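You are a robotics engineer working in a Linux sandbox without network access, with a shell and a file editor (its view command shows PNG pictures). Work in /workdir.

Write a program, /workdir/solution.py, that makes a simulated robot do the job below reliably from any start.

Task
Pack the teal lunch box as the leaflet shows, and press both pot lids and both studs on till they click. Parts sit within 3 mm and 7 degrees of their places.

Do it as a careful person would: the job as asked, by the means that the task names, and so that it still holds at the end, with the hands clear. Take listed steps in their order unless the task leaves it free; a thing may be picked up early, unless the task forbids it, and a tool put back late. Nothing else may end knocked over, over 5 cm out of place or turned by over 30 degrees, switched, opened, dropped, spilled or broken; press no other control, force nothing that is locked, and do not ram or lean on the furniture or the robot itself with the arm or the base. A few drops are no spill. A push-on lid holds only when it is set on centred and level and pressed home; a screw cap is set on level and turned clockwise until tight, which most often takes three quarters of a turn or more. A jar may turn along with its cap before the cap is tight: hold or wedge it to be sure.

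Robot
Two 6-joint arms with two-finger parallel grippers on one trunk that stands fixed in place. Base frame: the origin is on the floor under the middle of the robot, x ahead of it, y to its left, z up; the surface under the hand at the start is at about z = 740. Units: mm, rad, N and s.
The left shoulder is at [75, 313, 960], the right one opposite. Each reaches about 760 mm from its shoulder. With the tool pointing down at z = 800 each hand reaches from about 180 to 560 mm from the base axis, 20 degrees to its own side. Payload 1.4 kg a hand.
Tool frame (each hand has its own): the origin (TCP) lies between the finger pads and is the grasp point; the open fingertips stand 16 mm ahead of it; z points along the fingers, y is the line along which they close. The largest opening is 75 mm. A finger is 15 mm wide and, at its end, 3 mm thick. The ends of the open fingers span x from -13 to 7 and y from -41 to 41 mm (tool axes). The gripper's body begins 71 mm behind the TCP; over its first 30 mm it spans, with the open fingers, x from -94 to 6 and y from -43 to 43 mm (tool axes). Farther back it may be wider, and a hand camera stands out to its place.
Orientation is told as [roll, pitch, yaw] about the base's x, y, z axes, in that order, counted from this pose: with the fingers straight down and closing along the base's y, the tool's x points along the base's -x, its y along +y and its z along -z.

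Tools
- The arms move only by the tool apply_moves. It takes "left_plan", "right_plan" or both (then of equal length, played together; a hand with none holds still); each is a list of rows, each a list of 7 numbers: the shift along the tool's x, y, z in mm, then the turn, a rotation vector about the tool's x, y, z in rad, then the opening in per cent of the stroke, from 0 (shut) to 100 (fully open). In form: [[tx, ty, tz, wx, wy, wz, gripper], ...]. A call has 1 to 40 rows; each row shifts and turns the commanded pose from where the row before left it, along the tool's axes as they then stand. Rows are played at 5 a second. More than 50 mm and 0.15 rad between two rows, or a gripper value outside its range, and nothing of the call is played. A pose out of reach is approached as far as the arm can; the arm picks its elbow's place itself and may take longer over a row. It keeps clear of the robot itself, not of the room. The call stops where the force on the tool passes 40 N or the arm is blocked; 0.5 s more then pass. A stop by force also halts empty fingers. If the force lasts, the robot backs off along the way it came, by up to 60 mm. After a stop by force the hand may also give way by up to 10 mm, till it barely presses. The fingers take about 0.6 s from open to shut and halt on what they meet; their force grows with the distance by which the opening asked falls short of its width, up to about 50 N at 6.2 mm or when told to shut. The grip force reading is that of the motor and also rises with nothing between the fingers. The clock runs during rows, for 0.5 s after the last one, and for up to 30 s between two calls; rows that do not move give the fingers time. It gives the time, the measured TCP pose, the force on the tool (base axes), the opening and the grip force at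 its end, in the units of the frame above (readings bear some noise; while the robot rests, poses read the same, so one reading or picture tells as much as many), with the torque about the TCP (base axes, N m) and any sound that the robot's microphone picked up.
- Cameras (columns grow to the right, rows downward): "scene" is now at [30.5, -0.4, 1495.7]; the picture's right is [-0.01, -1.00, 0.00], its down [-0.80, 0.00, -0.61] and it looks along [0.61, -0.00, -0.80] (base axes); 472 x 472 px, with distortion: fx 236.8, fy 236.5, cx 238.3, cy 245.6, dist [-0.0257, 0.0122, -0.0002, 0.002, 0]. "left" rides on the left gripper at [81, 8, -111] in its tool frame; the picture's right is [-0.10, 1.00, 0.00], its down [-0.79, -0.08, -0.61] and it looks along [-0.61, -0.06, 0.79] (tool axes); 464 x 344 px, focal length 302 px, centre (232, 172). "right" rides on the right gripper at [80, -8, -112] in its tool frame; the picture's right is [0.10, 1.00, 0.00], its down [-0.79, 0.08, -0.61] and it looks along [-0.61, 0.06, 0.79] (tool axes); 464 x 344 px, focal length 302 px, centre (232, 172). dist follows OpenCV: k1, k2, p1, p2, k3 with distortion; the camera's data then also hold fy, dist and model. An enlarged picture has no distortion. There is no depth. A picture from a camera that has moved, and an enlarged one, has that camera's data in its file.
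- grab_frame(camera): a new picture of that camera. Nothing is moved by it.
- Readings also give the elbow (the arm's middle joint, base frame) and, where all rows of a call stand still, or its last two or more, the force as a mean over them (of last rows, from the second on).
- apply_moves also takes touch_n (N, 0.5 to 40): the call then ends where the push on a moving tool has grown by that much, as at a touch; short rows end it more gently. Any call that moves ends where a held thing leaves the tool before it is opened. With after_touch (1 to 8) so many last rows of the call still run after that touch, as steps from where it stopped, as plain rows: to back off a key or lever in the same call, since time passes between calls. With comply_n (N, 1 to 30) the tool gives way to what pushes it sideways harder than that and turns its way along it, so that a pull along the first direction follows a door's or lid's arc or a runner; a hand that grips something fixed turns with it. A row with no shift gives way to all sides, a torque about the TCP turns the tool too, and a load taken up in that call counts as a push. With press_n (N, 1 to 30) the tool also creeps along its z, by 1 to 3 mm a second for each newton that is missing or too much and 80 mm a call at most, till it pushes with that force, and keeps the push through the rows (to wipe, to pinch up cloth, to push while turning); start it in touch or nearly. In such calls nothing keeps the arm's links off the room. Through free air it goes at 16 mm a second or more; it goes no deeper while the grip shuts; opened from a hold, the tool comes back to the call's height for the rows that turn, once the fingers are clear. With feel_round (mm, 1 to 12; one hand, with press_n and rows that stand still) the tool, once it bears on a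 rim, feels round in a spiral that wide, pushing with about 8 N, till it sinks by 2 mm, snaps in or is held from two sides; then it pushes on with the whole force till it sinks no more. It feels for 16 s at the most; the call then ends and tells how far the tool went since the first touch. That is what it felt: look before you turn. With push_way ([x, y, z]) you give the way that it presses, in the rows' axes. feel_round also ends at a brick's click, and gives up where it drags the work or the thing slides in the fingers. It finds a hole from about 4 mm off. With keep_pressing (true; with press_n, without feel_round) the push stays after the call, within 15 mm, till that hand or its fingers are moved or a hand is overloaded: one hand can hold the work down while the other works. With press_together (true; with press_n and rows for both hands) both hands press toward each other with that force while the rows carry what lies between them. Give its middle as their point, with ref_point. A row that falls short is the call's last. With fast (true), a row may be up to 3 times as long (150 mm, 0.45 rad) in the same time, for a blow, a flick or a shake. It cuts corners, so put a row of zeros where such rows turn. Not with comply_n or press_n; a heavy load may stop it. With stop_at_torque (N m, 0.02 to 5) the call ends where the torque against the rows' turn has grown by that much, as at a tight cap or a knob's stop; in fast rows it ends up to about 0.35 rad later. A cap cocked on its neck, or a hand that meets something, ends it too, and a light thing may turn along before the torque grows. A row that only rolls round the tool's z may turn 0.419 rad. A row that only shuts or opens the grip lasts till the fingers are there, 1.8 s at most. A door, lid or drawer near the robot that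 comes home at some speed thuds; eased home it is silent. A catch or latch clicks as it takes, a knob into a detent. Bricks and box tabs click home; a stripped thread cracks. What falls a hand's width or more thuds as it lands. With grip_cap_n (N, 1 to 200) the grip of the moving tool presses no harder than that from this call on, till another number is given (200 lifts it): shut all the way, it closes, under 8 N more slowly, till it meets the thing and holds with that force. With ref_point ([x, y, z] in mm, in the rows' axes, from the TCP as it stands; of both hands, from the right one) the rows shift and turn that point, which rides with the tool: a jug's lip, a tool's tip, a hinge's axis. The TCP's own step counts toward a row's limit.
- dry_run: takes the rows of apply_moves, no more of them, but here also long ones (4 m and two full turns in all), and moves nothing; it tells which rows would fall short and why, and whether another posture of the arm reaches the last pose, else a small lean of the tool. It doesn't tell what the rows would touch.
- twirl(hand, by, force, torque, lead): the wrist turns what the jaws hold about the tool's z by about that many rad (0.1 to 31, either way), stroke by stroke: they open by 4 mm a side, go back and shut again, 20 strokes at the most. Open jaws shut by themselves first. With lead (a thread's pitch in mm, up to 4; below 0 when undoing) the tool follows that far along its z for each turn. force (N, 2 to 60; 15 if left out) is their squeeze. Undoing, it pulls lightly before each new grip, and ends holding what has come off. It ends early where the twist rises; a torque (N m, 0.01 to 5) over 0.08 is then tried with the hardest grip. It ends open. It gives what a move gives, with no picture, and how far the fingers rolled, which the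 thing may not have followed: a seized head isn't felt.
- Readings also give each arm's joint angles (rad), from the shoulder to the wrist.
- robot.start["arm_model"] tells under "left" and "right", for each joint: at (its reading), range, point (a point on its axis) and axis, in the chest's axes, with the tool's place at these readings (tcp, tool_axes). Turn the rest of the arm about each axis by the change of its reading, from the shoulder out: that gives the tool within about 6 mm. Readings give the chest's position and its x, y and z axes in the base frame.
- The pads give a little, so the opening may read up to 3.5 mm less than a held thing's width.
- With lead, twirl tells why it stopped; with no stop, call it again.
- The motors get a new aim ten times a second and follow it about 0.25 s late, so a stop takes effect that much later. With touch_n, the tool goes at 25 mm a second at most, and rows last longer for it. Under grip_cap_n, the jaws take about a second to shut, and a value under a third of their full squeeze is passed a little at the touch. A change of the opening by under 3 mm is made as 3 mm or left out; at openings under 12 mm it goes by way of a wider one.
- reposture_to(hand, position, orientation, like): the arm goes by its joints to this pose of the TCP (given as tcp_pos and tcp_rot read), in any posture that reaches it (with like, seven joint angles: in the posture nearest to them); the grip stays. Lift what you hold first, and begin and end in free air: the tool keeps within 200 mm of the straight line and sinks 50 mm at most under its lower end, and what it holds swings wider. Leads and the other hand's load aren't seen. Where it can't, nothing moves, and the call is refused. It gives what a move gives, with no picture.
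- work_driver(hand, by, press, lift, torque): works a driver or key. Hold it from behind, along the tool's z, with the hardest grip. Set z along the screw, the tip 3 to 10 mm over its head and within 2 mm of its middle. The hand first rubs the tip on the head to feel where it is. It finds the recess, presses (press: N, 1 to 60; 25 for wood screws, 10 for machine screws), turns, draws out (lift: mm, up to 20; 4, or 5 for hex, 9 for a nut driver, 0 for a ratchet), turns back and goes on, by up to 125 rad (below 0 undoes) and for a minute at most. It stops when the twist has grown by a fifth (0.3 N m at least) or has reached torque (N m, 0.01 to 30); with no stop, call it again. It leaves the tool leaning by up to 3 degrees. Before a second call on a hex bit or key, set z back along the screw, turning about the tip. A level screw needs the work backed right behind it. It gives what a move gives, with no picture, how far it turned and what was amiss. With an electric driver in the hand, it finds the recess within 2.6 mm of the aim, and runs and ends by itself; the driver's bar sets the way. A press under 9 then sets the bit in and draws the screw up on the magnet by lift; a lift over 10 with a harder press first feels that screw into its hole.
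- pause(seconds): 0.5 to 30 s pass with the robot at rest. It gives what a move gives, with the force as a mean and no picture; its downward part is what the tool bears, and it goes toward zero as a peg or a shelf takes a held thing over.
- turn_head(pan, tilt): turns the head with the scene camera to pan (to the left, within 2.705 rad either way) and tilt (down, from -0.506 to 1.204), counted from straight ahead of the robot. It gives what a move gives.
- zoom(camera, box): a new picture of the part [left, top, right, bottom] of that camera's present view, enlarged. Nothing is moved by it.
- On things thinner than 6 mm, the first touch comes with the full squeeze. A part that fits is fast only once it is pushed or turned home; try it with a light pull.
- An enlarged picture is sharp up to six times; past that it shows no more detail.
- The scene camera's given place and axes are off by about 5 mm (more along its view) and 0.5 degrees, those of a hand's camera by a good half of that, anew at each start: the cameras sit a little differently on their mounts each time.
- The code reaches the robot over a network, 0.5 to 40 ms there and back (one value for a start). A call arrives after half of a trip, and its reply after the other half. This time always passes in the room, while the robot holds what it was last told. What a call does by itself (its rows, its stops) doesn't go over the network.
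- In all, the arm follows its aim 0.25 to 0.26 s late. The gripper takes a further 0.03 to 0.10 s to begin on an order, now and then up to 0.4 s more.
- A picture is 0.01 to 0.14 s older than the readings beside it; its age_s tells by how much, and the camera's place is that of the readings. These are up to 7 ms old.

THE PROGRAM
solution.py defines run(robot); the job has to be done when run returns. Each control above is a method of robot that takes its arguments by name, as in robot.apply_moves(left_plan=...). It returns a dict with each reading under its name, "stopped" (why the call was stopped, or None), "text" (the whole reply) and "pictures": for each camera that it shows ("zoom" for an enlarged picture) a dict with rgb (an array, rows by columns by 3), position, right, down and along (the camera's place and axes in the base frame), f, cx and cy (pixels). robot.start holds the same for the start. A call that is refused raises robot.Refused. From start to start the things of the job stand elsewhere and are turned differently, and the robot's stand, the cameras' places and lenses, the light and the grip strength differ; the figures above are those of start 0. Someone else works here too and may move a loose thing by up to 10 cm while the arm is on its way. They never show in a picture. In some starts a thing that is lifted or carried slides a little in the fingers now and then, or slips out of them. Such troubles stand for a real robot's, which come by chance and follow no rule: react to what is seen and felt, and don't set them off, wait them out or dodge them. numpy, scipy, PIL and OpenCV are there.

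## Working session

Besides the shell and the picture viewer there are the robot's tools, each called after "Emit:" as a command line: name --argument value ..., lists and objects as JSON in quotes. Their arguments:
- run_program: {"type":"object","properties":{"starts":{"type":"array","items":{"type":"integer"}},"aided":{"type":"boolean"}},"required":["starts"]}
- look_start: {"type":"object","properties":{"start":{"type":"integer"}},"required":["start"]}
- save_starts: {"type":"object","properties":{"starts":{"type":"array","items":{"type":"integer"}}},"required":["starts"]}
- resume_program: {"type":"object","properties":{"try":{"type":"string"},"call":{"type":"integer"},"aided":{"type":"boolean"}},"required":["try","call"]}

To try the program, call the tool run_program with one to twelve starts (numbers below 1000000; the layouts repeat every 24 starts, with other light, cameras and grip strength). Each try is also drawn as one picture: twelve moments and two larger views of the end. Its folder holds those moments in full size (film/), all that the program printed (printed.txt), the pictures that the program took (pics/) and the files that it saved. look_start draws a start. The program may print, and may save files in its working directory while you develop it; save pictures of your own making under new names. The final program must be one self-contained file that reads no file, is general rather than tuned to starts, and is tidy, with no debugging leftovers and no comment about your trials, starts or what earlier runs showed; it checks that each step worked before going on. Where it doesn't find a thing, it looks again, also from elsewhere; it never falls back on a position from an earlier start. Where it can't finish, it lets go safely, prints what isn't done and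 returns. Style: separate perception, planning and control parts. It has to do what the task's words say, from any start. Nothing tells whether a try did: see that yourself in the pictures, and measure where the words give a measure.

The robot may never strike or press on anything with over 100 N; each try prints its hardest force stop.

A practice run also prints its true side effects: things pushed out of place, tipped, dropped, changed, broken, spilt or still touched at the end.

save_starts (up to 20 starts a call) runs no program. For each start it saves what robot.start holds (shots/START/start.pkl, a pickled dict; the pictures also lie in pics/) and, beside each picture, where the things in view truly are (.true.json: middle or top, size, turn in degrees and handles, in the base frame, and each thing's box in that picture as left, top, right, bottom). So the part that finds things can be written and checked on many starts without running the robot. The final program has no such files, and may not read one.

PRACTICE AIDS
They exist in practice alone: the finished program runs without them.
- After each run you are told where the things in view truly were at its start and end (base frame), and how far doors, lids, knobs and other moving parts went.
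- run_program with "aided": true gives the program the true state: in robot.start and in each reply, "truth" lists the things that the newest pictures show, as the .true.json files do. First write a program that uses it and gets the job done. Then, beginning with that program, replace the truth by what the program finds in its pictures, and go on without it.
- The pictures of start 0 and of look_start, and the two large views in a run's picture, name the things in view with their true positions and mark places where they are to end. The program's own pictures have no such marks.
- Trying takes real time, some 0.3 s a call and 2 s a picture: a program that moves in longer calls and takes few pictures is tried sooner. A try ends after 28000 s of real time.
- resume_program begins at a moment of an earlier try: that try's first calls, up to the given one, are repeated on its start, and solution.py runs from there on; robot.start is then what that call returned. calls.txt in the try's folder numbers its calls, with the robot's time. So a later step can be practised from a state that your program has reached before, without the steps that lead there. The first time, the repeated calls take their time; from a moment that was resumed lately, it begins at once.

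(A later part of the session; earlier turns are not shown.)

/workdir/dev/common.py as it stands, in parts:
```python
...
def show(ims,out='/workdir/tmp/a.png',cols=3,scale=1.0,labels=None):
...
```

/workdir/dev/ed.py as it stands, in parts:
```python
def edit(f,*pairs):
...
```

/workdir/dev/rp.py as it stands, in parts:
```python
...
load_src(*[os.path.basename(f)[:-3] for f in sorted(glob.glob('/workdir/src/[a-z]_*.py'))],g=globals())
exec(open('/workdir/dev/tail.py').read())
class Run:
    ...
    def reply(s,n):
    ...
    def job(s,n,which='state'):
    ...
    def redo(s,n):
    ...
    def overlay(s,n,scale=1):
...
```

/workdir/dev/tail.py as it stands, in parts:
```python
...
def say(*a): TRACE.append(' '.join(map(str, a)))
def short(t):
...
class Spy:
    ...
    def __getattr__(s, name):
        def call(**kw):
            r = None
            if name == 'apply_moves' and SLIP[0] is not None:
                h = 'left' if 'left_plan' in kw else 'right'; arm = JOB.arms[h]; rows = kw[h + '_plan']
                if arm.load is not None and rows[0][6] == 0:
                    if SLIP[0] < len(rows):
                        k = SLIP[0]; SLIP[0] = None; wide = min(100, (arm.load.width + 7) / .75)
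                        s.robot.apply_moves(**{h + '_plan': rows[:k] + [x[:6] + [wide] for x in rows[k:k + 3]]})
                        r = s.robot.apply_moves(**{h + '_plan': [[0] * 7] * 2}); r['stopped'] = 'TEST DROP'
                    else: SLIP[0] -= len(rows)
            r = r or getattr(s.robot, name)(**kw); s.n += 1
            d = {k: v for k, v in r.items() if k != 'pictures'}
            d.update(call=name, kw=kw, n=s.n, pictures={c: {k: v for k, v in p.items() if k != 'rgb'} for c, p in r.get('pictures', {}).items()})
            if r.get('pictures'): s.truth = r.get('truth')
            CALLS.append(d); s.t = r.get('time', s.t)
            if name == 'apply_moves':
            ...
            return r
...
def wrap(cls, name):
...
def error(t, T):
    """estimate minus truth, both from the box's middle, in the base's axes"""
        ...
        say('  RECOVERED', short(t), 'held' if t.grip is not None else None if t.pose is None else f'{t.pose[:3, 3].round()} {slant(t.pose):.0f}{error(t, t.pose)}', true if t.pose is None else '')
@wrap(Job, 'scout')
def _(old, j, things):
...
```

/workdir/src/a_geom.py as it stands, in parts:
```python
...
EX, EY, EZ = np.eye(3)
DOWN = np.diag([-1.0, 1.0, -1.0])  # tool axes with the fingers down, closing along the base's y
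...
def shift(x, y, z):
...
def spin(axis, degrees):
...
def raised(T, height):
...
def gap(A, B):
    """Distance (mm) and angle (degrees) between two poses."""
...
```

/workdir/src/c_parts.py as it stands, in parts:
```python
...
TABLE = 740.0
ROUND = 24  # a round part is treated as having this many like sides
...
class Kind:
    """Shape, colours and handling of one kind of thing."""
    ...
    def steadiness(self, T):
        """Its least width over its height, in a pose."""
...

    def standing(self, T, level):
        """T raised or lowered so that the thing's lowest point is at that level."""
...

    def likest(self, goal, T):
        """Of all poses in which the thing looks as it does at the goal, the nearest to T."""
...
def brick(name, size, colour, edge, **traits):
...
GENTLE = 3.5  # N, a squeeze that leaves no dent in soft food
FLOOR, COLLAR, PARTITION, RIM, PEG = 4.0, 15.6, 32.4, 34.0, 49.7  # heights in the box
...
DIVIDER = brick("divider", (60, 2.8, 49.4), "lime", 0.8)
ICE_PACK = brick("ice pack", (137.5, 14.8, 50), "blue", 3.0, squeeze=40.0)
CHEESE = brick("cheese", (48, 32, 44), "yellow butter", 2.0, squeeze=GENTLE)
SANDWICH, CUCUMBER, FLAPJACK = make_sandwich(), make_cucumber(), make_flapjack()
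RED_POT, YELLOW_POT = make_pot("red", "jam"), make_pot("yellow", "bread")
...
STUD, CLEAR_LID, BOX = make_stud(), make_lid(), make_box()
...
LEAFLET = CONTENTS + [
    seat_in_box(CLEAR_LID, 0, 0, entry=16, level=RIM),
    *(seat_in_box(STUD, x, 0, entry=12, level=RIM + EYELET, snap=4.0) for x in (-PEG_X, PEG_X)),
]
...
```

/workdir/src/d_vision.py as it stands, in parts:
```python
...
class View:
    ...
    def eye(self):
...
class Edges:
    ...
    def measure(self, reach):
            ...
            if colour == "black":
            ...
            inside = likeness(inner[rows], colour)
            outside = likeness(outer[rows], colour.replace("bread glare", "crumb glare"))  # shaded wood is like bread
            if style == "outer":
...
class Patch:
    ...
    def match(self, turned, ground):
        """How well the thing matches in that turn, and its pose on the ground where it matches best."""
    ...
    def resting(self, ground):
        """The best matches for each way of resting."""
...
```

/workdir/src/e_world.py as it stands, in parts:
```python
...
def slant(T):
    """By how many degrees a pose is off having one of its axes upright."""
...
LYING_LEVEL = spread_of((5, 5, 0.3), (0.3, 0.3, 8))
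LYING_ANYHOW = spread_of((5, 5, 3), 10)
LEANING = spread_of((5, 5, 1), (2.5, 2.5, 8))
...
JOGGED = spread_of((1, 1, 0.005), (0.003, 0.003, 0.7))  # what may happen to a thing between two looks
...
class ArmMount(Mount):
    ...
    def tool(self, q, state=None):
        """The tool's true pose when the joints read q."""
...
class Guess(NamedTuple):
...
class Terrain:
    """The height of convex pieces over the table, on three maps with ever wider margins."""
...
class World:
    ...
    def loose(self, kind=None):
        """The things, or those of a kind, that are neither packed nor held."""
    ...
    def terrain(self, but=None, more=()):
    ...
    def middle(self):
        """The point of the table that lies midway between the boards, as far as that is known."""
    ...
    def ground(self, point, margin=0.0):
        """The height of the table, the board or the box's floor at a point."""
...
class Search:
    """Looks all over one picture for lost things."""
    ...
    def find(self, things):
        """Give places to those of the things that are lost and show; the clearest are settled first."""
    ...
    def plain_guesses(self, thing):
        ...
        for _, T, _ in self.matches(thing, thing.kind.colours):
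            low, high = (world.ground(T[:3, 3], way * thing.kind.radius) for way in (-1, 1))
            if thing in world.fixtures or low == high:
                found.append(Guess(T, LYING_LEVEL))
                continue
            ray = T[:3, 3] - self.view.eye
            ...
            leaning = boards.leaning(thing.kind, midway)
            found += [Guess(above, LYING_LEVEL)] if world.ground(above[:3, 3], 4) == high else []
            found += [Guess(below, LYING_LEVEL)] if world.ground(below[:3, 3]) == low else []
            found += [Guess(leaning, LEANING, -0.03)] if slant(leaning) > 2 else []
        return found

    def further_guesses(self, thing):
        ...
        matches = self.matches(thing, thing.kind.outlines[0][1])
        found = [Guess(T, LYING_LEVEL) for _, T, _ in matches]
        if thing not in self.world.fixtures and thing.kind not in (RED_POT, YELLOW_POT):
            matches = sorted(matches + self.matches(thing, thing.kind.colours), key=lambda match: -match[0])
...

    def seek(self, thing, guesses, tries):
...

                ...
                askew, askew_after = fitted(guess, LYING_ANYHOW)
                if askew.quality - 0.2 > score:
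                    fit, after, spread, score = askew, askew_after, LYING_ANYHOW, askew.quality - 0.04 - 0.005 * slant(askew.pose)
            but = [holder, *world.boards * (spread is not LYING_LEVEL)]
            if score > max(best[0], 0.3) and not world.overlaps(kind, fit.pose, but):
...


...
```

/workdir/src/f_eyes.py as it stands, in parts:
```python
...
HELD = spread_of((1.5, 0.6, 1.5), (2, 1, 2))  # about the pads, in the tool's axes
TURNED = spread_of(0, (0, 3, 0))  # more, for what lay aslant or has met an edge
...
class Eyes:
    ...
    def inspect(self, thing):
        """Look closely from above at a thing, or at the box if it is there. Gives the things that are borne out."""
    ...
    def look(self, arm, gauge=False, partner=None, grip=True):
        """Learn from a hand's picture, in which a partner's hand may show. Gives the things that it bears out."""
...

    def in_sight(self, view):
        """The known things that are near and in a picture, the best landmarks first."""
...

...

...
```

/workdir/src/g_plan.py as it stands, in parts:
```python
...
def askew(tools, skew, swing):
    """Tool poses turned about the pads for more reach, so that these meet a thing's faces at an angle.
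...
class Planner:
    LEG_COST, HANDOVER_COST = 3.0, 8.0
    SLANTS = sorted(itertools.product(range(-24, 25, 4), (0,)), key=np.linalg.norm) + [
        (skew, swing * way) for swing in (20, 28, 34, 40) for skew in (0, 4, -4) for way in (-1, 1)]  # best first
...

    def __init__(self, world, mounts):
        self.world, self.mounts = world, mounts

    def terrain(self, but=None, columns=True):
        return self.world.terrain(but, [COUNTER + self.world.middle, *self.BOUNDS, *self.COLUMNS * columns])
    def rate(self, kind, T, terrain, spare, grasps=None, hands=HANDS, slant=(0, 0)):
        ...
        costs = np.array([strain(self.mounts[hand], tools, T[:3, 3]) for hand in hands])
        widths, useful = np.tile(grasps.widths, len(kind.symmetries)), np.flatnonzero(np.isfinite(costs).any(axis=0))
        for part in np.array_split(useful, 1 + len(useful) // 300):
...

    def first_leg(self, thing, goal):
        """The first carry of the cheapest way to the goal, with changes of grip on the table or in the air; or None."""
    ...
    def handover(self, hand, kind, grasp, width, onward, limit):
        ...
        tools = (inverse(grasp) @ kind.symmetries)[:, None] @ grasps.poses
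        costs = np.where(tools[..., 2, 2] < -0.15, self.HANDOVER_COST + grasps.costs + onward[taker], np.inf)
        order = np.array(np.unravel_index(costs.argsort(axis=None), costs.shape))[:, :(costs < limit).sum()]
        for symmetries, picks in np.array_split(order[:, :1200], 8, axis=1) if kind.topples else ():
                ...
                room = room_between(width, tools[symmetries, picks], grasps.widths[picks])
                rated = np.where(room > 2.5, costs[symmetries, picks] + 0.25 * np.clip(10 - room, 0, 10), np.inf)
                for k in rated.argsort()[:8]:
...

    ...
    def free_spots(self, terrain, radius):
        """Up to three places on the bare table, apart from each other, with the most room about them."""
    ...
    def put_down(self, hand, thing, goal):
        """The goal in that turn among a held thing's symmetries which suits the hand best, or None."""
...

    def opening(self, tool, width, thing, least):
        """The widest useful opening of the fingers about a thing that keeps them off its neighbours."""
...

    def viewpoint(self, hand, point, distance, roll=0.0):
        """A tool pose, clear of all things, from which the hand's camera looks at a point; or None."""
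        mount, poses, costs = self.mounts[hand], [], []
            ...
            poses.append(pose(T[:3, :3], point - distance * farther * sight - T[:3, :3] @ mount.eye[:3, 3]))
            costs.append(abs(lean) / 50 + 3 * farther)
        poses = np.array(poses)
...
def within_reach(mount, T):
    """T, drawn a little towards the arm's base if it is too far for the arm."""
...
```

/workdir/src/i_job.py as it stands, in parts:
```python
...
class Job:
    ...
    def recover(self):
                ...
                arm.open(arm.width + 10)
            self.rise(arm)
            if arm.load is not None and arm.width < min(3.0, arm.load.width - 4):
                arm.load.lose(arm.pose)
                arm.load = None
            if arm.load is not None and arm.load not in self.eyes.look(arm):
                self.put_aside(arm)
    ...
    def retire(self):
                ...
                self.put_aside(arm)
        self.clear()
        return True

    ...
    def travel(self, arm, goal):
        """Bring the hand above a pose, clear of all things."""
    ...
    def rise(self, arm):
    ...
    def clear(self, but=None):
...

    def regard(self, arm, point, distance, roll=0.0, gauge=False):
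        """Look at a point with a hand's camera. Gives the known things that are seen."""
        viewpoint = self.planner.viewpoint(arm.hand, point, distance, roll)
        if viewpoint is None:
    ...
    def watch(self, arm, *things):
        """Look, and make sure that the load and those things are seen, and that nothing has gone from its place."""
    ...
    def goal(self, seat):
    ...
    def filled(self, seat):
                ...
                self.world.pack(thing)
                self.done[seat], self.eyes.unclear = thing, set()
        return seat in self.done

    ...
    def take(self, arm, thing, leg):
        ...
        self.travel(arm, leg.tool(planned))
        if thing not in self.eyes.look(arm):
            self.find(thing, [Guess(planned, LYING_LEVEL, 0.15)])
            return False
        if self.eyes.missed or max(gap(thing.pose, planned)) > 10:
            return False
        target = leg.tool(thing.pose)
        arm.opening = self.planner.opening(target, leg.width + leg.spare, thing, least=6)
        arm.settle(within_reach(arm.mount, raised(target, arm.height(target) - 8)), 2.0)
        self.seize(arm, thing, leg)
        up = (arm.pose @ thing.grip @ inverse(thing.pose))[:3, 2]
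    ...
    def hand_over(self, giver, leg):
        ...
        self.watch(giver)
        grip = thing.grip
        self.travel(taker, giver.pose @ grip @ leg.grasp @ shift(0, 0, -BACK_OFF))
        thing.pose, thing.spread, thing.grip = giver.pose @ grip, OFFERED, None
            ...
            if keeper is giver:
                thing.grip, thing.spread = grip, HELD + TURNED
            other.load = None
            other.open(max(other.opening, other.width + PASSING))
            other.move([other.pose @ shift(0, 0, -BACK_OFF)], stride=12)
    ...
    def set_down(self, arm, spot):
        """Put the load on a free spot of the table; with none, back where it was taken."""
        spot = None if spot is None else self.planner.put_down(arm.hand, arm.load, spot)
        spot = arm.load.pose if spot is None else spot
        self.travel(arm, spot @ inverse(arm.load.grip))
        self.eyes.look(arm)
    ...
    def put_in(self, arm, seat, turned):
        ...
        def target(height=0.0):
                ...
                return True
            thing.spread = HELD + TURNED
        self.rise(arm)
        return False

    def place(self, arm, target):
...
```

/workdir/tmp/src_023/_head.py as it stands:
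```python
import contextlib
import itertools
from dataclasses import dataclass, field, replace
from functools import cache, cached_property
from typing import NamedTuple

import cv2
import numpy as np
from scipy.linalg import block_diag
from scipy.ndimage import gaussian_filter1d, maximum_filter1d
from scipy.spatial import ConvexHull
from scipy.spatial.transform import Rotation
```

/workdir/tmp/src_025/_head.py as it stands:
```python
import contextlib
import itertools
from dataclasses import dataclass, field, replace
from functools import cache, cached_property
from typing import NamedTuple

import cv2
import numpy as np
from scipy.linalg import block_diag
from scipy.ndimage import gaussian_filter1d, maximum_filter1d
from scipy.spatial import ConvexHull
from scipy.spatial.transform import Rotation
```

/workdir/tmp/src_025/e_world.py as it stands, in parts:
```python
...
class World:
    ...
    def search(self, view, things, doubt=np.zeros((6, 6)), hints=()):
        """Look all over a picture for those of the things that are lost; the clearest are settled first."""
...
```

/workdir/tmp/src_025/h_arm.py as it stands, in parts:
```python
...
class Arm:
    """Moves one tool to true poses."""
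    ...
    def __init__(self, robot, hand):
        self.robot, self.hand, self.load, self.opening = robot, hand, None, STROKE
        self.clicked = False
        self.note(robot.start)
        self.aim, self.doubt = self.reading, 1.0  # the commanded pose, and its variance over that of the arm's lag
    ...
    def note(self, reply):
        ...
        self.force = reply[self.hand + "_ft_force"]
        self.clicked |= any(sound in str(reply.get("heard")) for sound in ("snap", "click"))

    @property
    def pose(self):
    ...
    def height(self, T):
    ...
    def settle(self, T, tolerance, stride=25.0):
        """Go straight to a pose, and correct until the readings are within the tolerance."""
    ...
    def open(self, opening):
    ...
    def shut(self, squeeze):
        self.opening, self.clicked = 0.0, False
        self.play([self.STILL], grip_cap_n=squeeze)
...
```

```bash
cd /workdir; python3 - <<'E'
exec(open('dev/ed.py').read())
edit('src/e_world.py',
("                    fit, after, spread, score = askew, askew_after, LYING_ANYHOW, askew.quality - 0.04 - 0.005 * slant(askew.pose)\n",
 "                    fit, after, spread = askew, askew_after, LYING_ANYHOW\n                    score = fit.quality - 0.04 - 0.005 * slant(fit.pose)\n"))
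edit('src/f_eyes.py',
("    def in_sight(self, view):",'''    def reconsider(self, thing):
        """Tells whether the newest picture shows a near cube resting on another side than was believed."""
        believed, spread = thing.pose, thing.spread
        if thing.kind not in (CHEESE, FLAPJACK, STUD):
            return False
        thing.pose = thing.spot = None
        Search(self.world, self.last, hints=[Guess(believed, spread + JOGGED, 0.06)]).find([thing])
        if thing.pose is not None:
            distance, angle = gap(thing.kind.likest(thing.pose, believed), believed)
            if distance < 12 and angle > 45:
                return True
        thing.pose, thing.spread = believed, spread
        return False

    def in_sight(self, view):'''))
edit('src/h_arm.py',
("        self.clicked = False\n        self.note","        self.clicked = self.dropped = False  # since the fingers were shut\n        self.note"),
("""        self.clicked |= any(sound in str(reply.get("heard")) for sound in ("snap", "click"))
""","""        self.clicked |= any(sound in str(reply.get("heard")) for sound in ("snap", "click"))
        self.dropped |= "left the tool" in str(reply.get("stopped"))
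"""),
("self.opening, self.clicked = 0.0, False","self.opening, self.clicked, self.dropped = 0.0, False, False"))
edit('src/g_plan.py',
("    LEG_COST, HANDOVER_COST = 3.0, 8.0\n","    LEG_COST, HANDOVER_COST, FAILURE_COST = 3.0, 9.0, 1.5\n"),
("        self.world, self.mounts = world, mounts\n","""        self.world, self.mounts = world, mounts
        self.failures, self.failed_handovers = [], 0  # failures: the tool's poses in which taking or putting went wrong
"""),
("        widths, useful = np.tile(grasps.widths","""        for failure in self.failures:
            unlike = np.sum(((tools - failure)[:, :3] / (0.4, 0.4, 0.4, 20)) ** 2, axis=(1, 2))
            costs += self.FAILURE_COST * np.exp(-unlike)
        widths, useful = np.tile(grasps.widths"""),
("        costs = np.where(tools[..., 2, 2] < -0.15, self.HANDOVER_COST + grasps.costs + onward[taker], np.inf)\n",
"""        toll = self.HANDOVER_COST + self.LEG_COST * self.failed_handovers
        costs = np.where(tools[..., 2, 2] < -0.15, toll + grasps.costs + onward[taker], np.inf)
"""),
("costs[symmetries, picks] + 0.25 * np.clip(10 - room, 0, 10), np.inf)","costs[symmetries, picks] + 0.1 * np.clip(10 - room, 0, 10) ** 2, np.inf)"),
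("    def opening(self, tool, width, thing, least):",'''    def anyhow(self, thing):
        """The pose in which a held thing meets a free spot of the table when the tool points down."""
        spot = next(iter(self.free_spots(self.terrain(), thing.kind.radius)), (300, self.world.middle[1]))
        T = shift(*spot, TABLE + 17) @ pose(DOWN) @ thing.grip
        return max(T, thing.kind.standing(T, TABLE), key=lambda T: T[2, 3])

    def opening(self, tool, width, thing, least):'''),
('''    def viewpoint(self, hand, point, distance, roll=0.0):
        """A tool pose, clear of all things, from which the hand's camera looks at a point; or None."""''',
'''    def viewpoint(self, hand, point, distance, roll, across):
        """A free tool pose from which the hand's camera looks at a point, best square to a direction; or None."""'''),
("            costs.append(abs(lean) / 50 + 3 * farther)","            costs.append(abs(lean) / 50 + 3 * farther + 9 * abs(sight @ across))"))
edit('src/i_job.py',
("            if arm.load is not None and arm.width < min(3.0, arm.load.width - 4):","            if arm.load is not None and (arm.dropped or arm.width < min(3.0, arm.load.width - 4)):"),
("    def regard(self, arm, point, distance, roll=0.0, gauge=False):","    def regard(self, arm, point, distance, roll=0.0, across=(0, 0, 0), gauge=False):"),
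("viewpoint(arm.hand, point, distance, roll)","viewpoint(arm.hand, point, distance, roll, across)"),
("                self.done[seat], self.eyes.unclear = thing, set()\n","                self.done[seat], self.eyes.unclear, self.planner.failures = thing, set(), []\n"),
("        if self.eyes.missed or max(gap(thing.pose, planned)) > 10:\n","        if self.eyes.missed or max(gap(thing.pose, planned)) > 10 or self.eyes.reconsider(thing):\n"),
("""        arm.settle(within_reach(arm.mount, raised(target, arm.height(target) - 8)), 2.0)
""","""        self.planner.failures.append(target)  # till it has worked
        arm.settle(within_reach(arm.mount, raised(target, arm.height(target) - 8)), 2.0)
"""),
("""        self.rise(arm)
        self.watch(arm)
        return True
""","""        self.rise(arm)
        self.planner.failures.pop()
        self.watch(arm)
        return True
"""),
("        grip = thing.grip\n        self.travel(taker","        grip, taken_from = thing.grip, thing.pose\n        self.travel(taker"),
("                thing.grip, thing.spread = grip, HELD + TURNED\n","                thing.grip, thing.spread = grip, HELD + TURNED\n                self.planner.failed_handovers += 1\n"),
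("            other.load = None\n","            thing.pose, other.load = taken_from, None\n"),
(('        """Put the load on a free spot of the table; with none','        self.travel(arm, spot @ inverse'),
'''        """Put the load on a free spot of the table; with none that suits it, as it comes."""
        spot = None if spot is None else self.planner.put_down(arm.hand, arm.load, spot)
        spot = self.planner.anyhow(arm.load) if spot is None else spot
'''),
("            thing.spread = HELD + TURNED\n        self.rise(arm)\n        return False","            thing.spread = HELD + TURNED\n        self.planner.failures.append(target())\n        self.rise(arm)\n        return False"),
(("        self.clear()\n        if thing not in self.eyes.inspect(thing) and not thing.clicked:","\n\ndef run"),
'''        if thing.kind is ICE_PACK:  # end on, as the head sees it, a raised end does not show
            seen = thing in self.regard(arm, resting[:3, 3], 230, across=resting[:3, 0])
            seen = seen and self.eyes.fits[thing].quality > 0.65
        else:
            self.clear()
            seen = thing in self.eyes.inspect(thing)
        if not seen and not thing.clicked:
            self.find(thing, [Guess(resting, LYING_LEVEL, 0.15), Guess(left_at, LYING_ANYHOW, 0.05)])
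'''),
)
edit('dev/tail.py',("r['stopped'] = 'TEST DROP'","r['stopped'] = 'TEST: the held thing left the tool'"),
("@wrap(Job, 'scout')","""@wrap(Eyes, 'reconsider')
def _(old, e, t):
    r = old(e, t)
    if r: say('  RECONSIDERED', short(t), t.pose[2, :3].round(1), error(t, t.pose))
    return r
@wrap(Job, 'scout')"""))
E
python3 build.py; sed -n '170,$p' dev/tail.py | cut -c1-200 | tail -32
cat > dev/t2.py <<'E'
from rp import *
import rp
for name in sys.argv[1:]:
    R=Run(name);L=open(R.dir+'/trace.txt').read().split('\n')
    for i,l in enumerate(L):
        if re.match(r'  take (che|fla|stu)',l):
            m=re.search(r'look#(\d+)',' '.join(L[i+1:i+3]))
            if not m: continue
            j,v=R.redo(int(m[1]));t=[t for t in j.world.things if short(t)==l.split()[1]][0]
            if t.pose is None: continue
            sc={};bf=rp._best
            def spy(view,kind,T,spread,others,tries):
                f=bf(view,kind,T,spread,others,tries);k=np.abs(f.pose[2,:3]).argmax();k='xyz'[k]+'+-'[int(f.pose[2,k]<0)] if kind.sides!=ROUND or k==2 else 'side'
                if gap(f.pose,P)[0]<12: sc[k]=max(sc.get(k,0),round(f.quality,2))
                return f
            P=t.pose;rp._best=spy;t0=time.process_time();r=j.eyes.reconsider(t);rp._best=bf
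            print(name,m[1],short(t),P[2,:3].round(),error(t,P)[-10:],r,sc,'%.1fs'%(time.process_time()-t0),flush=True)
E
cd dev; export OMP_NUM_THREADS=1; (python3 t2.py 021_start{5,8,9} 023_start{29,6,7} > ../tmp/o1 2>&1 & python3 t2.py 023_start10 024_start{11,0,2,4} 025_start25 > ../tmp/o2 2>&1; wait); cat ../tmp/o1 ../tmp/o2 | sed 's/np.float64//g' | cut -c1-170
```

```text
2573 lines
    r = old(j)
    if r and EXTRA == 1:
        arm = j.use('left'); T = shift(680, j.world.box.pose[1, 3] + 25, 905) @ spin(EY, -66) @ pose(DOWN); j.travel(arm, T); arm.move([T]); j.robot.grab_frame(camera='left')
        for v in (20, 70, 120):
            for u in (90, 160, 230, 300): j.robot.zoom(camera='left', box=[u, v, u + 78, v + 58])
    return r
def run(robot):
    global JOB
    spy = Spy(robot, RESUME[0] if RESUME else 0)
    if DROPS:
        rng = np.random.default_rng(int(abs(robot.start['pictures']['scene']['position'][0]) * 1000)); seats = [k for k in (ONLY or range(16)) if k not in (9, 10) and k < UPTO]
        SLIPS.update({int(k): int(rng.integers(3, 19)) for k in rng.permutation(seats)[:DROPS]}); say('drops', SLIPS)
    try:
        if RESUME: job = restore(spy, pickle.loads(zlib.decompress(base64.b64decode(RESUME[1]))))
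        else: JOB = job = Job(spy)
        if EXTRA == 2: job.eyes.face_table(); job.clear(); LOOKS[spy.n + 1] = dict(state=snapshot(JOB), hand='scene'); job.eyes.enlarged(block((140, 780), (-620, 720), (TABLE, TABLE + 50)), 3.75); ret
        if RESUME: job.prepare = lambda: True
        unpack = job.world.unpack; job.world.unpack = lambda t: unpack(t) if t in job.world.things else None
        if UPTO < 14 or ONLY or RESUME and len(job.done) > 13: job.review = lambda: True
        job.done.update({s: Thing(s.kind) for k, s in enumerate(LEAFLET) if s not in job.done and (k >= UPTO or ONLY and k not in ONLY)})
        old = job.persist; job.ATTEMPTS = 7; failed = []
        def persist(step, *a):
            if a and a[0] in failed: job.done[a[0]] = Thing(a[0].kind, packed=a[0].pose)
            r = old(step, *a)
            if not r and a and len(failed) < 3: say('GIVE UP', a[0]); failed.append(a[0]); print('GAVE UP', a[0]); old(job.retire); job.done[a[0]] = Thing(a[0].kind, packed=a[0].pose); return True
            return r
        job.persist = persist
        if not job.do(): say('END NOT DONE'); print('Not done:', [str(s) for s in LEAFLET if s not in job.done])
    except Exception as e:
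        say('END', traceback.format_exc()[-900:]); print('Not done:', repr(e))
    finally:
        say('time', spy.t, 'cpu', round(time.process_time())); save()
Traceback (most recent call last):
  File "/workdir/dev/t2.py", line 4, in <module>
    R=Run(name);L=open(R.dir+'/trace.txt').read().split('\n')
  File "/workdir/dev/rp.py", line 7, in __init__
    s.dir='/workdir/runs/'+name;s.log=pickle.load(open(s.dir+'/log.pkl','rb'));s.calls={c['n']:c for c in s.log['calls']};s.looks=s.log['looks']
                                                  ~~~~^^^^^^^^^^^^^^^^^^^^^^^
FileNotFoundError: [Errno 2] No such file or directory: '/workdir/runs/021_start5/log.pkl'
023_start10 259 che [-0.  0.  1.] ] tilt 0/0 False {'z+': (0.93)} 0.1s
023_start10 315 fla [-0.  0.  1.] ] tilt 0/0 False {'z+': (0.78), 'y+': (0.5), 'z-': (0.78)} 0.4s
023_start10 529 stu1 [0. 0. 1.] ] tilt 0/0 False {'z+': (0.93)} 0.1s
023_start10 561 stu0 [-0.  0.  1.] ] tilt 0/0 False {'z+': (0.88)} 0.1s
024_start11 259 che [-0. -0.  1.] ] tilt 0/0 False {'z+': (0.85), 'x-': (0.61), 'y+': (0.58)} 0.2s
024_start11 279 che [-0.  0.  1.] ] tilt 0/0 False {'z+': (0.96)} 0.1s
024_start11 326 fla [-0.  0.  1.] ] tilt 0/0 False {'z+': (0.8), 'z-': (0.8), 'y+': (0.58), 'x-': (0.6)} 0.3s
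024_start11 485 stu1 [-0.  0.  1.] ] tilt 0/0 False {'z+': (0.93)} 0.1s
024_start11 513 stu0 [-0.  0.  1.] ] tilt 0/0 False {'z+': (0.94)} 0.1s
024_start0 198 che [-0.  0.  1.] ] tilt 0/0 False {'z+': (0.39), 'x-': (0.36), 'y-': (0.43)} 4.9s
024_start0 202 che [-0.  0.  1.] ] tilt 0/0 False {'z+': (0.54), 'x-': (0.46), 'y+': (0.45), 'y-': (0.46)} 5.0s
024_start0 238 che [-0.  0.  1.] ] tilt 0/0 False {'z+': (0.93)} 0.1s
024_start0 294 fla [-0.  0.  1.] ] tilt 0/0 False {'z+': (0.79), 'y+': (0.6), 'z-': (0.79), 'x-': (0.4)} 0.3s
024_start0 471 stu1 [-0. -0.  1.] ] tilt 0/0 False {'z+': (0.81), 'z-': (0.55), 'side': (0.68)} 0.2s
024_start0 501 stu0 [0. 0. 1.] ] tilt 0/0 False {'z+': (0.94)} 0.1s
024_start2 192 che [-0. -0.  1.] ] tilt 0/0 False {'z+': (0.67), 'x-': (0.58), 'y+': (0.57)} 0.9s
024_start2 266 fla [-0. -0.  1.] ] tilt 0/0 False {'z+': (0.63), 'x-': (0.61), 'z-': (0.63), 'y+': (0.54)} 1.4s
024_start2 426 stu0 [ 0. -0.  1.] ] tilt 0/0 False {'z+': (0.94)} 0.1s
024_start2 456 stu1 [ 0. -0.  1.] ] tilt 0/0 False {'z+': (0.93)} 0.1s
024_start2 477 stu1 [-0.  0.  1.] ] tilt 0/0 False {'z+': (0.92)} 0.1s
024_start4 212 che [-0.  1.  0.]  tilt 0/90 False {'y+': (0.91)} 0.2s
024_start4 233 che [-0.  1.  0.]  tilt 0/90 False {'y+': (0.95)} 0.1s
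024_start4 266 che [-0. -0.  1.] tilt 0/180 False {'z+': (0.88)} 0.1s
024_start4 318 fla [-0.  0.  1.] ] tilt 0/0 False {'z+': (0.76), 'z-': (0.76), 'y+': (0.68), 'x-': (0.39)} 0.4s
024_start4 488 stu0 [0. 0. 1.] ] tilt 0/0 False {'z+': (0.91)} 0.1s
024_start4 506 stu0 [-0.  0.  1.] ] tilt 0/0 False {'z+': (0.92)} 0.1s
024_start4 533 stu1 [-0.  1.  0.] ] tilt 0/0 False {'side': (0.89)} 0.1s
024_start4 567 stu1 [0. 0. 1.] ] tilt 0/0 False {'z+': (0.86)} 0.1s
025_start25 289 che [-1. -0.  0.] ] tilt 1/0 True {'x-': (0.79), 'z+': (0.79), 'y+': (0.4)} 1.4s
025_start25 311 che [-1. -0. -0.]  tilt 0/90 False {'x-': (0.96)} 0.1s
025_start25 333 che [-1. -0.  0.]  tilt 0/90 False {'x-': (0.93)} 0.1s
025_start25 400 fla [-0.  0.  1.] ] tilt 0/0 False {'z+': (0.75), 'y+': (0.49), 'z-': (0.74)} 0.4s
025_start25 431 fla [-0. -0.  1.] ] tilt 0/0 False {'z+': (0.65)} 0.2s
025_start25 704 che [ 0.  0. -1.] tilt 0/173 False {'z-': (0.53), 'z+': (0.85), 'x-': (0.51)} 0.8s
025_start25 706 che [-0.  0. -1.] tilt 6/173 False {'z-': (0.83), 'z+': (0.83), 'x-': (0.75)} 0.3s
025_start25 736 fla [0. 0. 1.] ] tilt 0/0 False {'z+': (0.64)} 0.2s
025_start25 763 fla [-0. -0.  1.] ] tilt 0/0 False {'z+': (0.67)} 0.2s
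025_start25 943 stu0 [-0. -0.  1.] ] tilt 0/0 False {'z+': (0.92)} 0.1s
```

```bash
cd /workdir/dev; export OMP_NUM_THREADS=1; ls ../runs | grep "^02[1-5]" | tr '\n' ' '; python3 sv3.py 025_start25 CHEESE .5 | cut -c1-140 | head; python3 - <<'E'
from rp import *
ims=[]
for name,n in (('024_start0',198),('024_start0',202),('024_start2',192),('025_start25',289),('024_start2',266),('025_start25',704)):
    ims.append(Run(name).overlay(n,1))
show(ims,cols=3)
E
```

```text
021_start8 021_start9 022_start29 022_start5 023_start10 023_start29 023_start6 023_start7 024_start0 024_start11 024_start2 024_start4 025_start25 025_start27 025_start32 025_start33 0 ['LYING_LEVEL'] guess  ERR[ 2.2 -0.3  2.2] tilt 0/0 ->  ERR[2.7 0.3 2.2] tilt 0/0 z-0.00 q 0.95 n 68
```

View /workdir/tmp/a.png

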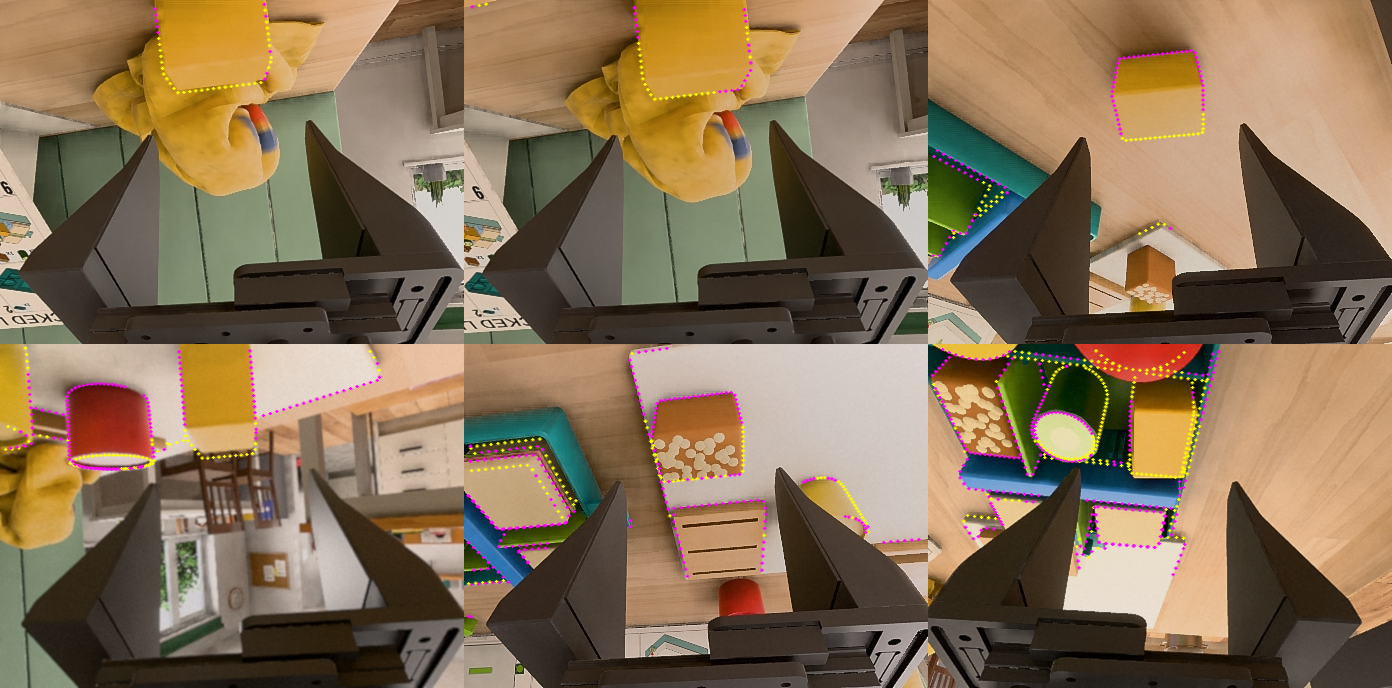

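```bash
cd /workdir; python3 - <<'E'
exec(open('dev/ed.py').read())
edit('src/c_parts.py',('''CHEESE = brick("cheese", (48, 32, 44), "yellow butter", 2.0, squeeze=GENTLE)
''','''CHEESE = replace(brick("cheese", (48, 32, 44), "yellow bread", 2.0, squeeze=GENTLE), colours="yellow butter")
'''))
edit('src/e_world.py',
("""                found.append(Guess(T, LYING_LEVEL))
                continue""","""                found.append(Guess(T, LYING_LEVEL, credit))
                continue"""),
("            low, high = (world.ground(","            credit = 0.0 if T[2, 2] > 0.5 else -0.06  # most things stand upright\n            low, high = (world.ground("),
("Guess(above, LYING_LEVEL)","Guess(above, LYING_LEVEL, credit)"),("Guess(below, LYING_LEVEL)","Guess(below, LYING_LEVEL, credit)"),("Guess(leaning, LEANING, -0.03)","Guess(leaning, LEANING, credit - 0.03)"),
("        found = [Guess(T, LYING_LEVEL) for _, T, _ in matches]\n","        found = [Guess(T, LYING_LEVEL, -0.06 * (T[2, 2] < 0.5)) for _, T, _ in matches]\n"),
("score = fit.quality - 0.04 - 0.005 * slant(fit.pose)","score = fit.quality + min(credit, 0) - 0.04 - 0.005 * slant(fit.pose)"),
("if askew.quality - 0.2 > score:","if askew.quality - 0.2 > max(fit.quality, score):"))
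edit('src/f_eyes.py',("Guess(believed, spread + JOGGED, 0.06)","Guess(believed, spread + JOGGED, 0.03 if believed[2, 2] > 0.5 else -0.03)"))
E
python3 build.py; cd dev; export OMP_NUM_THREADS=1; (python3 t2.py 021_start{8,9} 023_start{29,6,7} 025_start25 > ../tmp/o1 2>&1; python3 sv2.py 026_start{48..52} >> ../tmp/o1 2>&1) & (python3 t2.py 024_start{0,2} | grep che > ../tmp/o2 2>&1;  python3 sv2.py 026_start{53..59} 025_start25 025_start27 >> ../tmp/o2 2>&1); wait; cat ../tmp/o1 ../tmp/o2 | sed 's/np.float64//g' | grep -v "{'z+': (0.9.)}" | cut -c1-150
```

```text
2574 lines
021_start8 270 fla [-0.  0.  1.] ] tilt 0/0 False {'z+': (0.78), 'y+': (0.53), 'z-': (0.78), 'x-': (0.62)} 1.4s
021_start8 455 stu1 [ 0.  0. -1.] tilt 0/180 False {'z-': (0.89), 'z+': (0.71), 'side': (0.48)} 0.2s
021_start9 293 fla [-0.  0.  1.] ] tilt 0/0 False {'z+': (0.75), 'y+': (0.55), 'z-': (0.75)} 1.3s
023_start29 288 fla [0. 0. 1.] ] tilt 0/0 False {'z+': (0.78), 'y+': (0.7), 'z-': (0.78), 'x-': (0.37)} 0.4s
023_start6 193 che [-0.  0.  1.] ] tilt 0/0 False {'z+': (0.9)} 0.1s
023_start6 276 fla [-0.  0.  1.] ] tilt 0/0 False {'z+': (0.74), 'z-': (0.74), 'y+': (0.65), 'x-': (0.69)} 1.3s
023_start7 245 che [-0. -0.  1.] ] tilt 0/0 False {'z+': (0.89)} 0.2s
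023_start7 297 fla [-0.  0.  1.] ] tilt 0/0 False {'z+': (0.81), 'y+': (0.63), 'z-': (0.8), 'x-': (0.4)} 0.5s
025_start25 289 che [-1. -0.  0.] ] tilt 1/0 True {'x-': (0.91), 'z+': (0.84), 'y+': (0.31)} 0.4s
025_start25 311 che [-1. -0. -0.]  tilt 0/90 False {'x-': (0.96)} 0.1s
025_start25 333 che [-1. -0.  0.]  tilt 0/90 False {'x-': (0.93), 'z+': (0.74), 'y+': (0.58)} 0.2s
025_start25 400 fla [-0.  0.  1.] ] tilt 0/0 False {'z+': (0.76), 'y+': (0.5), 'z-': (0.74)} 1.5s
025_start25 431 fla [-0. -0.  1.] ] tilt 0/0 False {'z+': (0.65)} 0.2s
025_start25 704 che [ 0.  0. -1.] tilt 0/173 False {'z-': (0.54), 'z+': (0.81), 'x-': (0.51)} 0.8s
025_start25 706 che [-0.  0. -1.] tilt 6/173 False {'z-': (0.83), 'z+': (0.83), 'x-': (0.75)} 1.0s
025_start25 736 fla [0. 0. 1.] ] tilt 0/0 False {'z+': (0.64)} 0.2s
025_start25 763 fla [-0. -0.  1.] ] tilt 0/0 False {'z+': (0.67)} 0.2s
026_start48 21s 
026_start49 13s 
026_start50 19s 
026_start51 20s 
026_start52 15s 
024_start0 198 che [-0.  0.  1.] ] tilt 0/0 False {'z+': (0.35), 'x-': (0.29), 'y-': (0.18), 'z-': (0.25)} 5.5s
024_start0 202 che [-0.  0.  1.] ] tilt 0/0 False {'z+': (0.39), 'x-': (0.32), 'y+': (0.38), 'y-': (0.37)} 5.6s
026_start53 13s icepac:[-12.  -6.  16.] 0/86
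026_start54 21s 
026_start55 11s 
026_start56 24s stu1:[ 1. -1.  0.] 0/180
026_start57 15s 
026_start58 13s 
026_start59 17s 
025_start25 16s icepac:[6. 2. 0.] 0/0 redpot:[ 5. -0.  0.] 0/0 san0:[4. 4. 0.] 0/0 san1:[3. 3. 0.] 0/0 stu1:[-5.  2.  0.] 0/0
025_start27 18s san1:[ 1. -0.  2.] 18/13
```

```bash
cd /workdir; python3 - <<'E'
exec(open('dev/ed.py').read())
edit('src/d_vision.py',('colour.replace("bread glare", "crumb glare")','colour.replace("bread", "crumb")'))
edit('src/c_parts.py',("    def standing(self, T, level):",'''    def odds(self, T):
        """A handicap for a pose in which a thing that stands steady is not upright."""
        return -0.06 if T[2, 2] < 0.5 < self.steadiness(np.eye(4)) else 0.0

    def standing(self, T, level):'''))
edit('src/e_world.py',("credit = 0.0 if T[2, 2] > 0.5 else -0.06  # most things stand upright","credit = thing.kind.odds(T)"),("-0.06 * (T[2, 2] < 0.5))","thing.kind.odds(T))"))
edit('src/f_eyes.py',("0.03 if believed[2, 2] > 0.5 else -0.03","0.03 + thing.kind.odds(believed)"))
edit('src/i_job.py',
("""        if thing not in self.eyes.look(arm):
            self.find(thing, [Guess(planned, LYING_LEVEL, 0.15)])
            return False
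""","""        if thing not in self.eyes.look(arm) | self.eyes.unclear:
            self.planner.failures.append(leg.tool(planned))
            self.find(thing, [Guess(planned, LYING_LEVEL, 0.15)])
            if thing.pose is not None and max(gap(thing.pose, thing.kind.likest(planned, thing.pose))) < 6:
                self.eyes.unclear.add(thing)
            return False
"""))
E
python3 build.py; cd dev; export OMP_NUM_THREADS=1; (python3 t2.py 024_start{0,2} | grep che > ../tmp/o2 2>&1) & python3 sv2.py 026_start53 025_start25 026_start48; wait; cat ../tmp/o2 | sed 's/np.float64//g' | cut -c1-150
```

```text
2581 lines
026_start53 13s 
025_start25 17s icepac:[6. 2. 0.] 0/0 redpot:[ 5. -0.  0.] 0/0 san0:[4. 4. 0.] 0/0 san1:[3. 3. 0.] 0/0 stu1:[-5.  2.  0.] 0/0
026_start48 22s 
024_start0 198 che [-0.  0.  1.] ] tilt 0/0 False {'z+': (0.43), 'x-': (0.35), 'y+': (0.47), 'y-': (0.47), 'z-': (0.33)} 5.5s
024_start0 202 che [-0.  0.  1.] ] tilt 0/0 False {'z+': (0.54), 'x-': (0.42), 'y+': (0.48), 'y-': (0.47)} 5.6s
024_start0 238 che [-0.  0.  1.] ] tilt 0/0 False {'z+': (0.93)} 0.1s
024_start2 192 che [-0. -0.  1.] ] tilt 0/0 False {'z+': (0.93)} 0.1s
```

```bash
cd /workdir
cd dev; export OMP_NUM_THREADS=1; cat > t3.py <<'E'
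from rp import *
R=Run('025_start25');j=R.job(min(R.log['checks']),'check');W=j.world;d=W.loose(DIVIDER)[0];G=j.goal(LEAFLET[0])
def test(label,T):
    d.pose=T;t0=time.process_time();leg=j.planner.first_leg(d,G)
    print(label,T[:3,3].round(),None if leg is None else f'{leg.hand} w{leg.width:.0f} lean{np.degrees(np.arccos(-(T @ leg.grasp)[2, 2])):.0f} skew{leg.skew}/{leg.swing} cost{leg.cost:.1f} direct {leg.direct}','%.0fs'%(time.process_time()-t0),flush=True)
flat=spin(EX,90)
for x,y,yaw in((330,100,0),(330,100,60),(420,-150,30),(600,220,0),(600,220,90),(640,200,45)):
    T=DIVIDER.standing(shift(x,y,0)@spin(EZ,yaw)@flat,W.ground(np.array([x,y,0])));test(f'yaw{yaw}',T)
for x,y,yaw in((-74,20,0),(9.6,0,0),(9.6,30,90)):
    test('box',W.box.pose@DIVIDER.standing(shift(x,y,0)@spin(EZ,yaw)@flat,FLOOR))
E
python3 t3.py
```

```text
yaw0 [330. 100. 741.] right w60 lean30 skew0/0 cost12.2 direct False 3s
yaw60 [330. 100. 741.] right w49 lean8 skew0/0 cost11.3 direct False 1s
yaw30 [ 420. -150.  751.] right w60 lean8 skew0/0 cost11.2 direct False 2s
yaw0 [600. 220. 751.] None 0s
yaw90 [600. 220. 751.] None 0s
yaw45 [640. 200. 751.] left w60 lean30 skew0/40 cost43.1 direct False 1s
box [532.  84. 745.] left w49 lean22 skew0/0 cost12.0 direct False 1s
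box [511.   1. 745.] right w49 lean30 skew0/0 cost11.5 direct False 1s
box [541.   0. 745.] None 0s
```

```bash
cd /workdir; python3 build.py; tail -6 solution.py | cut -c1-100; cat dev/sum.sh
```

```text
2581 lines
        say('time', spy.t, 'cpu', round(time.process_time())); save()
DROPS=0
EXTRA=0
UPTO=99
ONLY=[]
RESUME=None
#!/bin/bash
# sum.sh RUN... : one line per carry
for r in "$@"; do echo "#### $r"; python3 - $r <<'P'
import sys,re
out=[]
for l in open(f'/workdir/runs/{sys.argv[1]}/trace.txt'):
    l=l.rstrip()
    if l.startswith('=='): out.append('\n'+re.sub(r'^== | t=.*','',l)+':')
    elif l.startswith('  take'): m=re.search(r'(left|right) at (\[.*\]) (w\d+) lean(\d+) skew(\S+) cost(\S+) ?(VIA)?',l);out.append(f" {m[1][0]} {m[3]} L{m[4]}"+('' if m[5]=='0/0' else ' s'+m[5])+(' VIA' if m[7] else ''))
    elif l.startswith('   insert'): out.append(' X'*l.count(' X')+('' if 'True' in l[-6:] else ' insFAIL'))
    elif l.startswith('   press') or 'heard' in l and '>' in l:
        F=re.findall(r'F(-?\d+)',l)
        if 'heard' in l: out.append(f' snapF{F[0]}')
        if l.endswith('False'): out.append(' NOSNAP '+' '.join(F))
    elif l.startswith('  sits'): v=[float(x) for x in re.findall(r'-?\d+\.\d*',l)];out.append(f" {'ok' if 'True' in l else 'OFF'}({v[0]},{v[1]}"+(f',z{v[2]}' if abs(v[2])>.6 else '')+(f',a{max(map(abs,v[3:]))}' if max(map(abs,v[3:]))>1.5 else '')+')')
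    elif l.startswith('  inspect') and '|' in l: out.append(' '+l[l.index('|'):])
    elif re.search('RECOV|TROUBLE|GIVE|SCOUT|HANDOVER|search (?!...lunbox)|END|^time|thud|Error|lost: \\[.[a-z]',l): out.append(' {'+l.strip()[:150]+'}')
    elif 'held[False' in l: out.append(' heldFalse#'+re.search(r'#(\d+)',l)[1])
    elif 'held[True' in l:
        v=[float(x) for x in re.findall(r'-?\d+\.\d*',re.search(r'held\[True \S+ \[(.*?)\]',l)[1])]
        if max(map(abs,v))>4: out.append(' slid#'+re.search(r'#(\d+)',l)[1]+str(v).replace(' ',''))
print(''.join(out).strip().replace('\n',' ## '))
P
done
```

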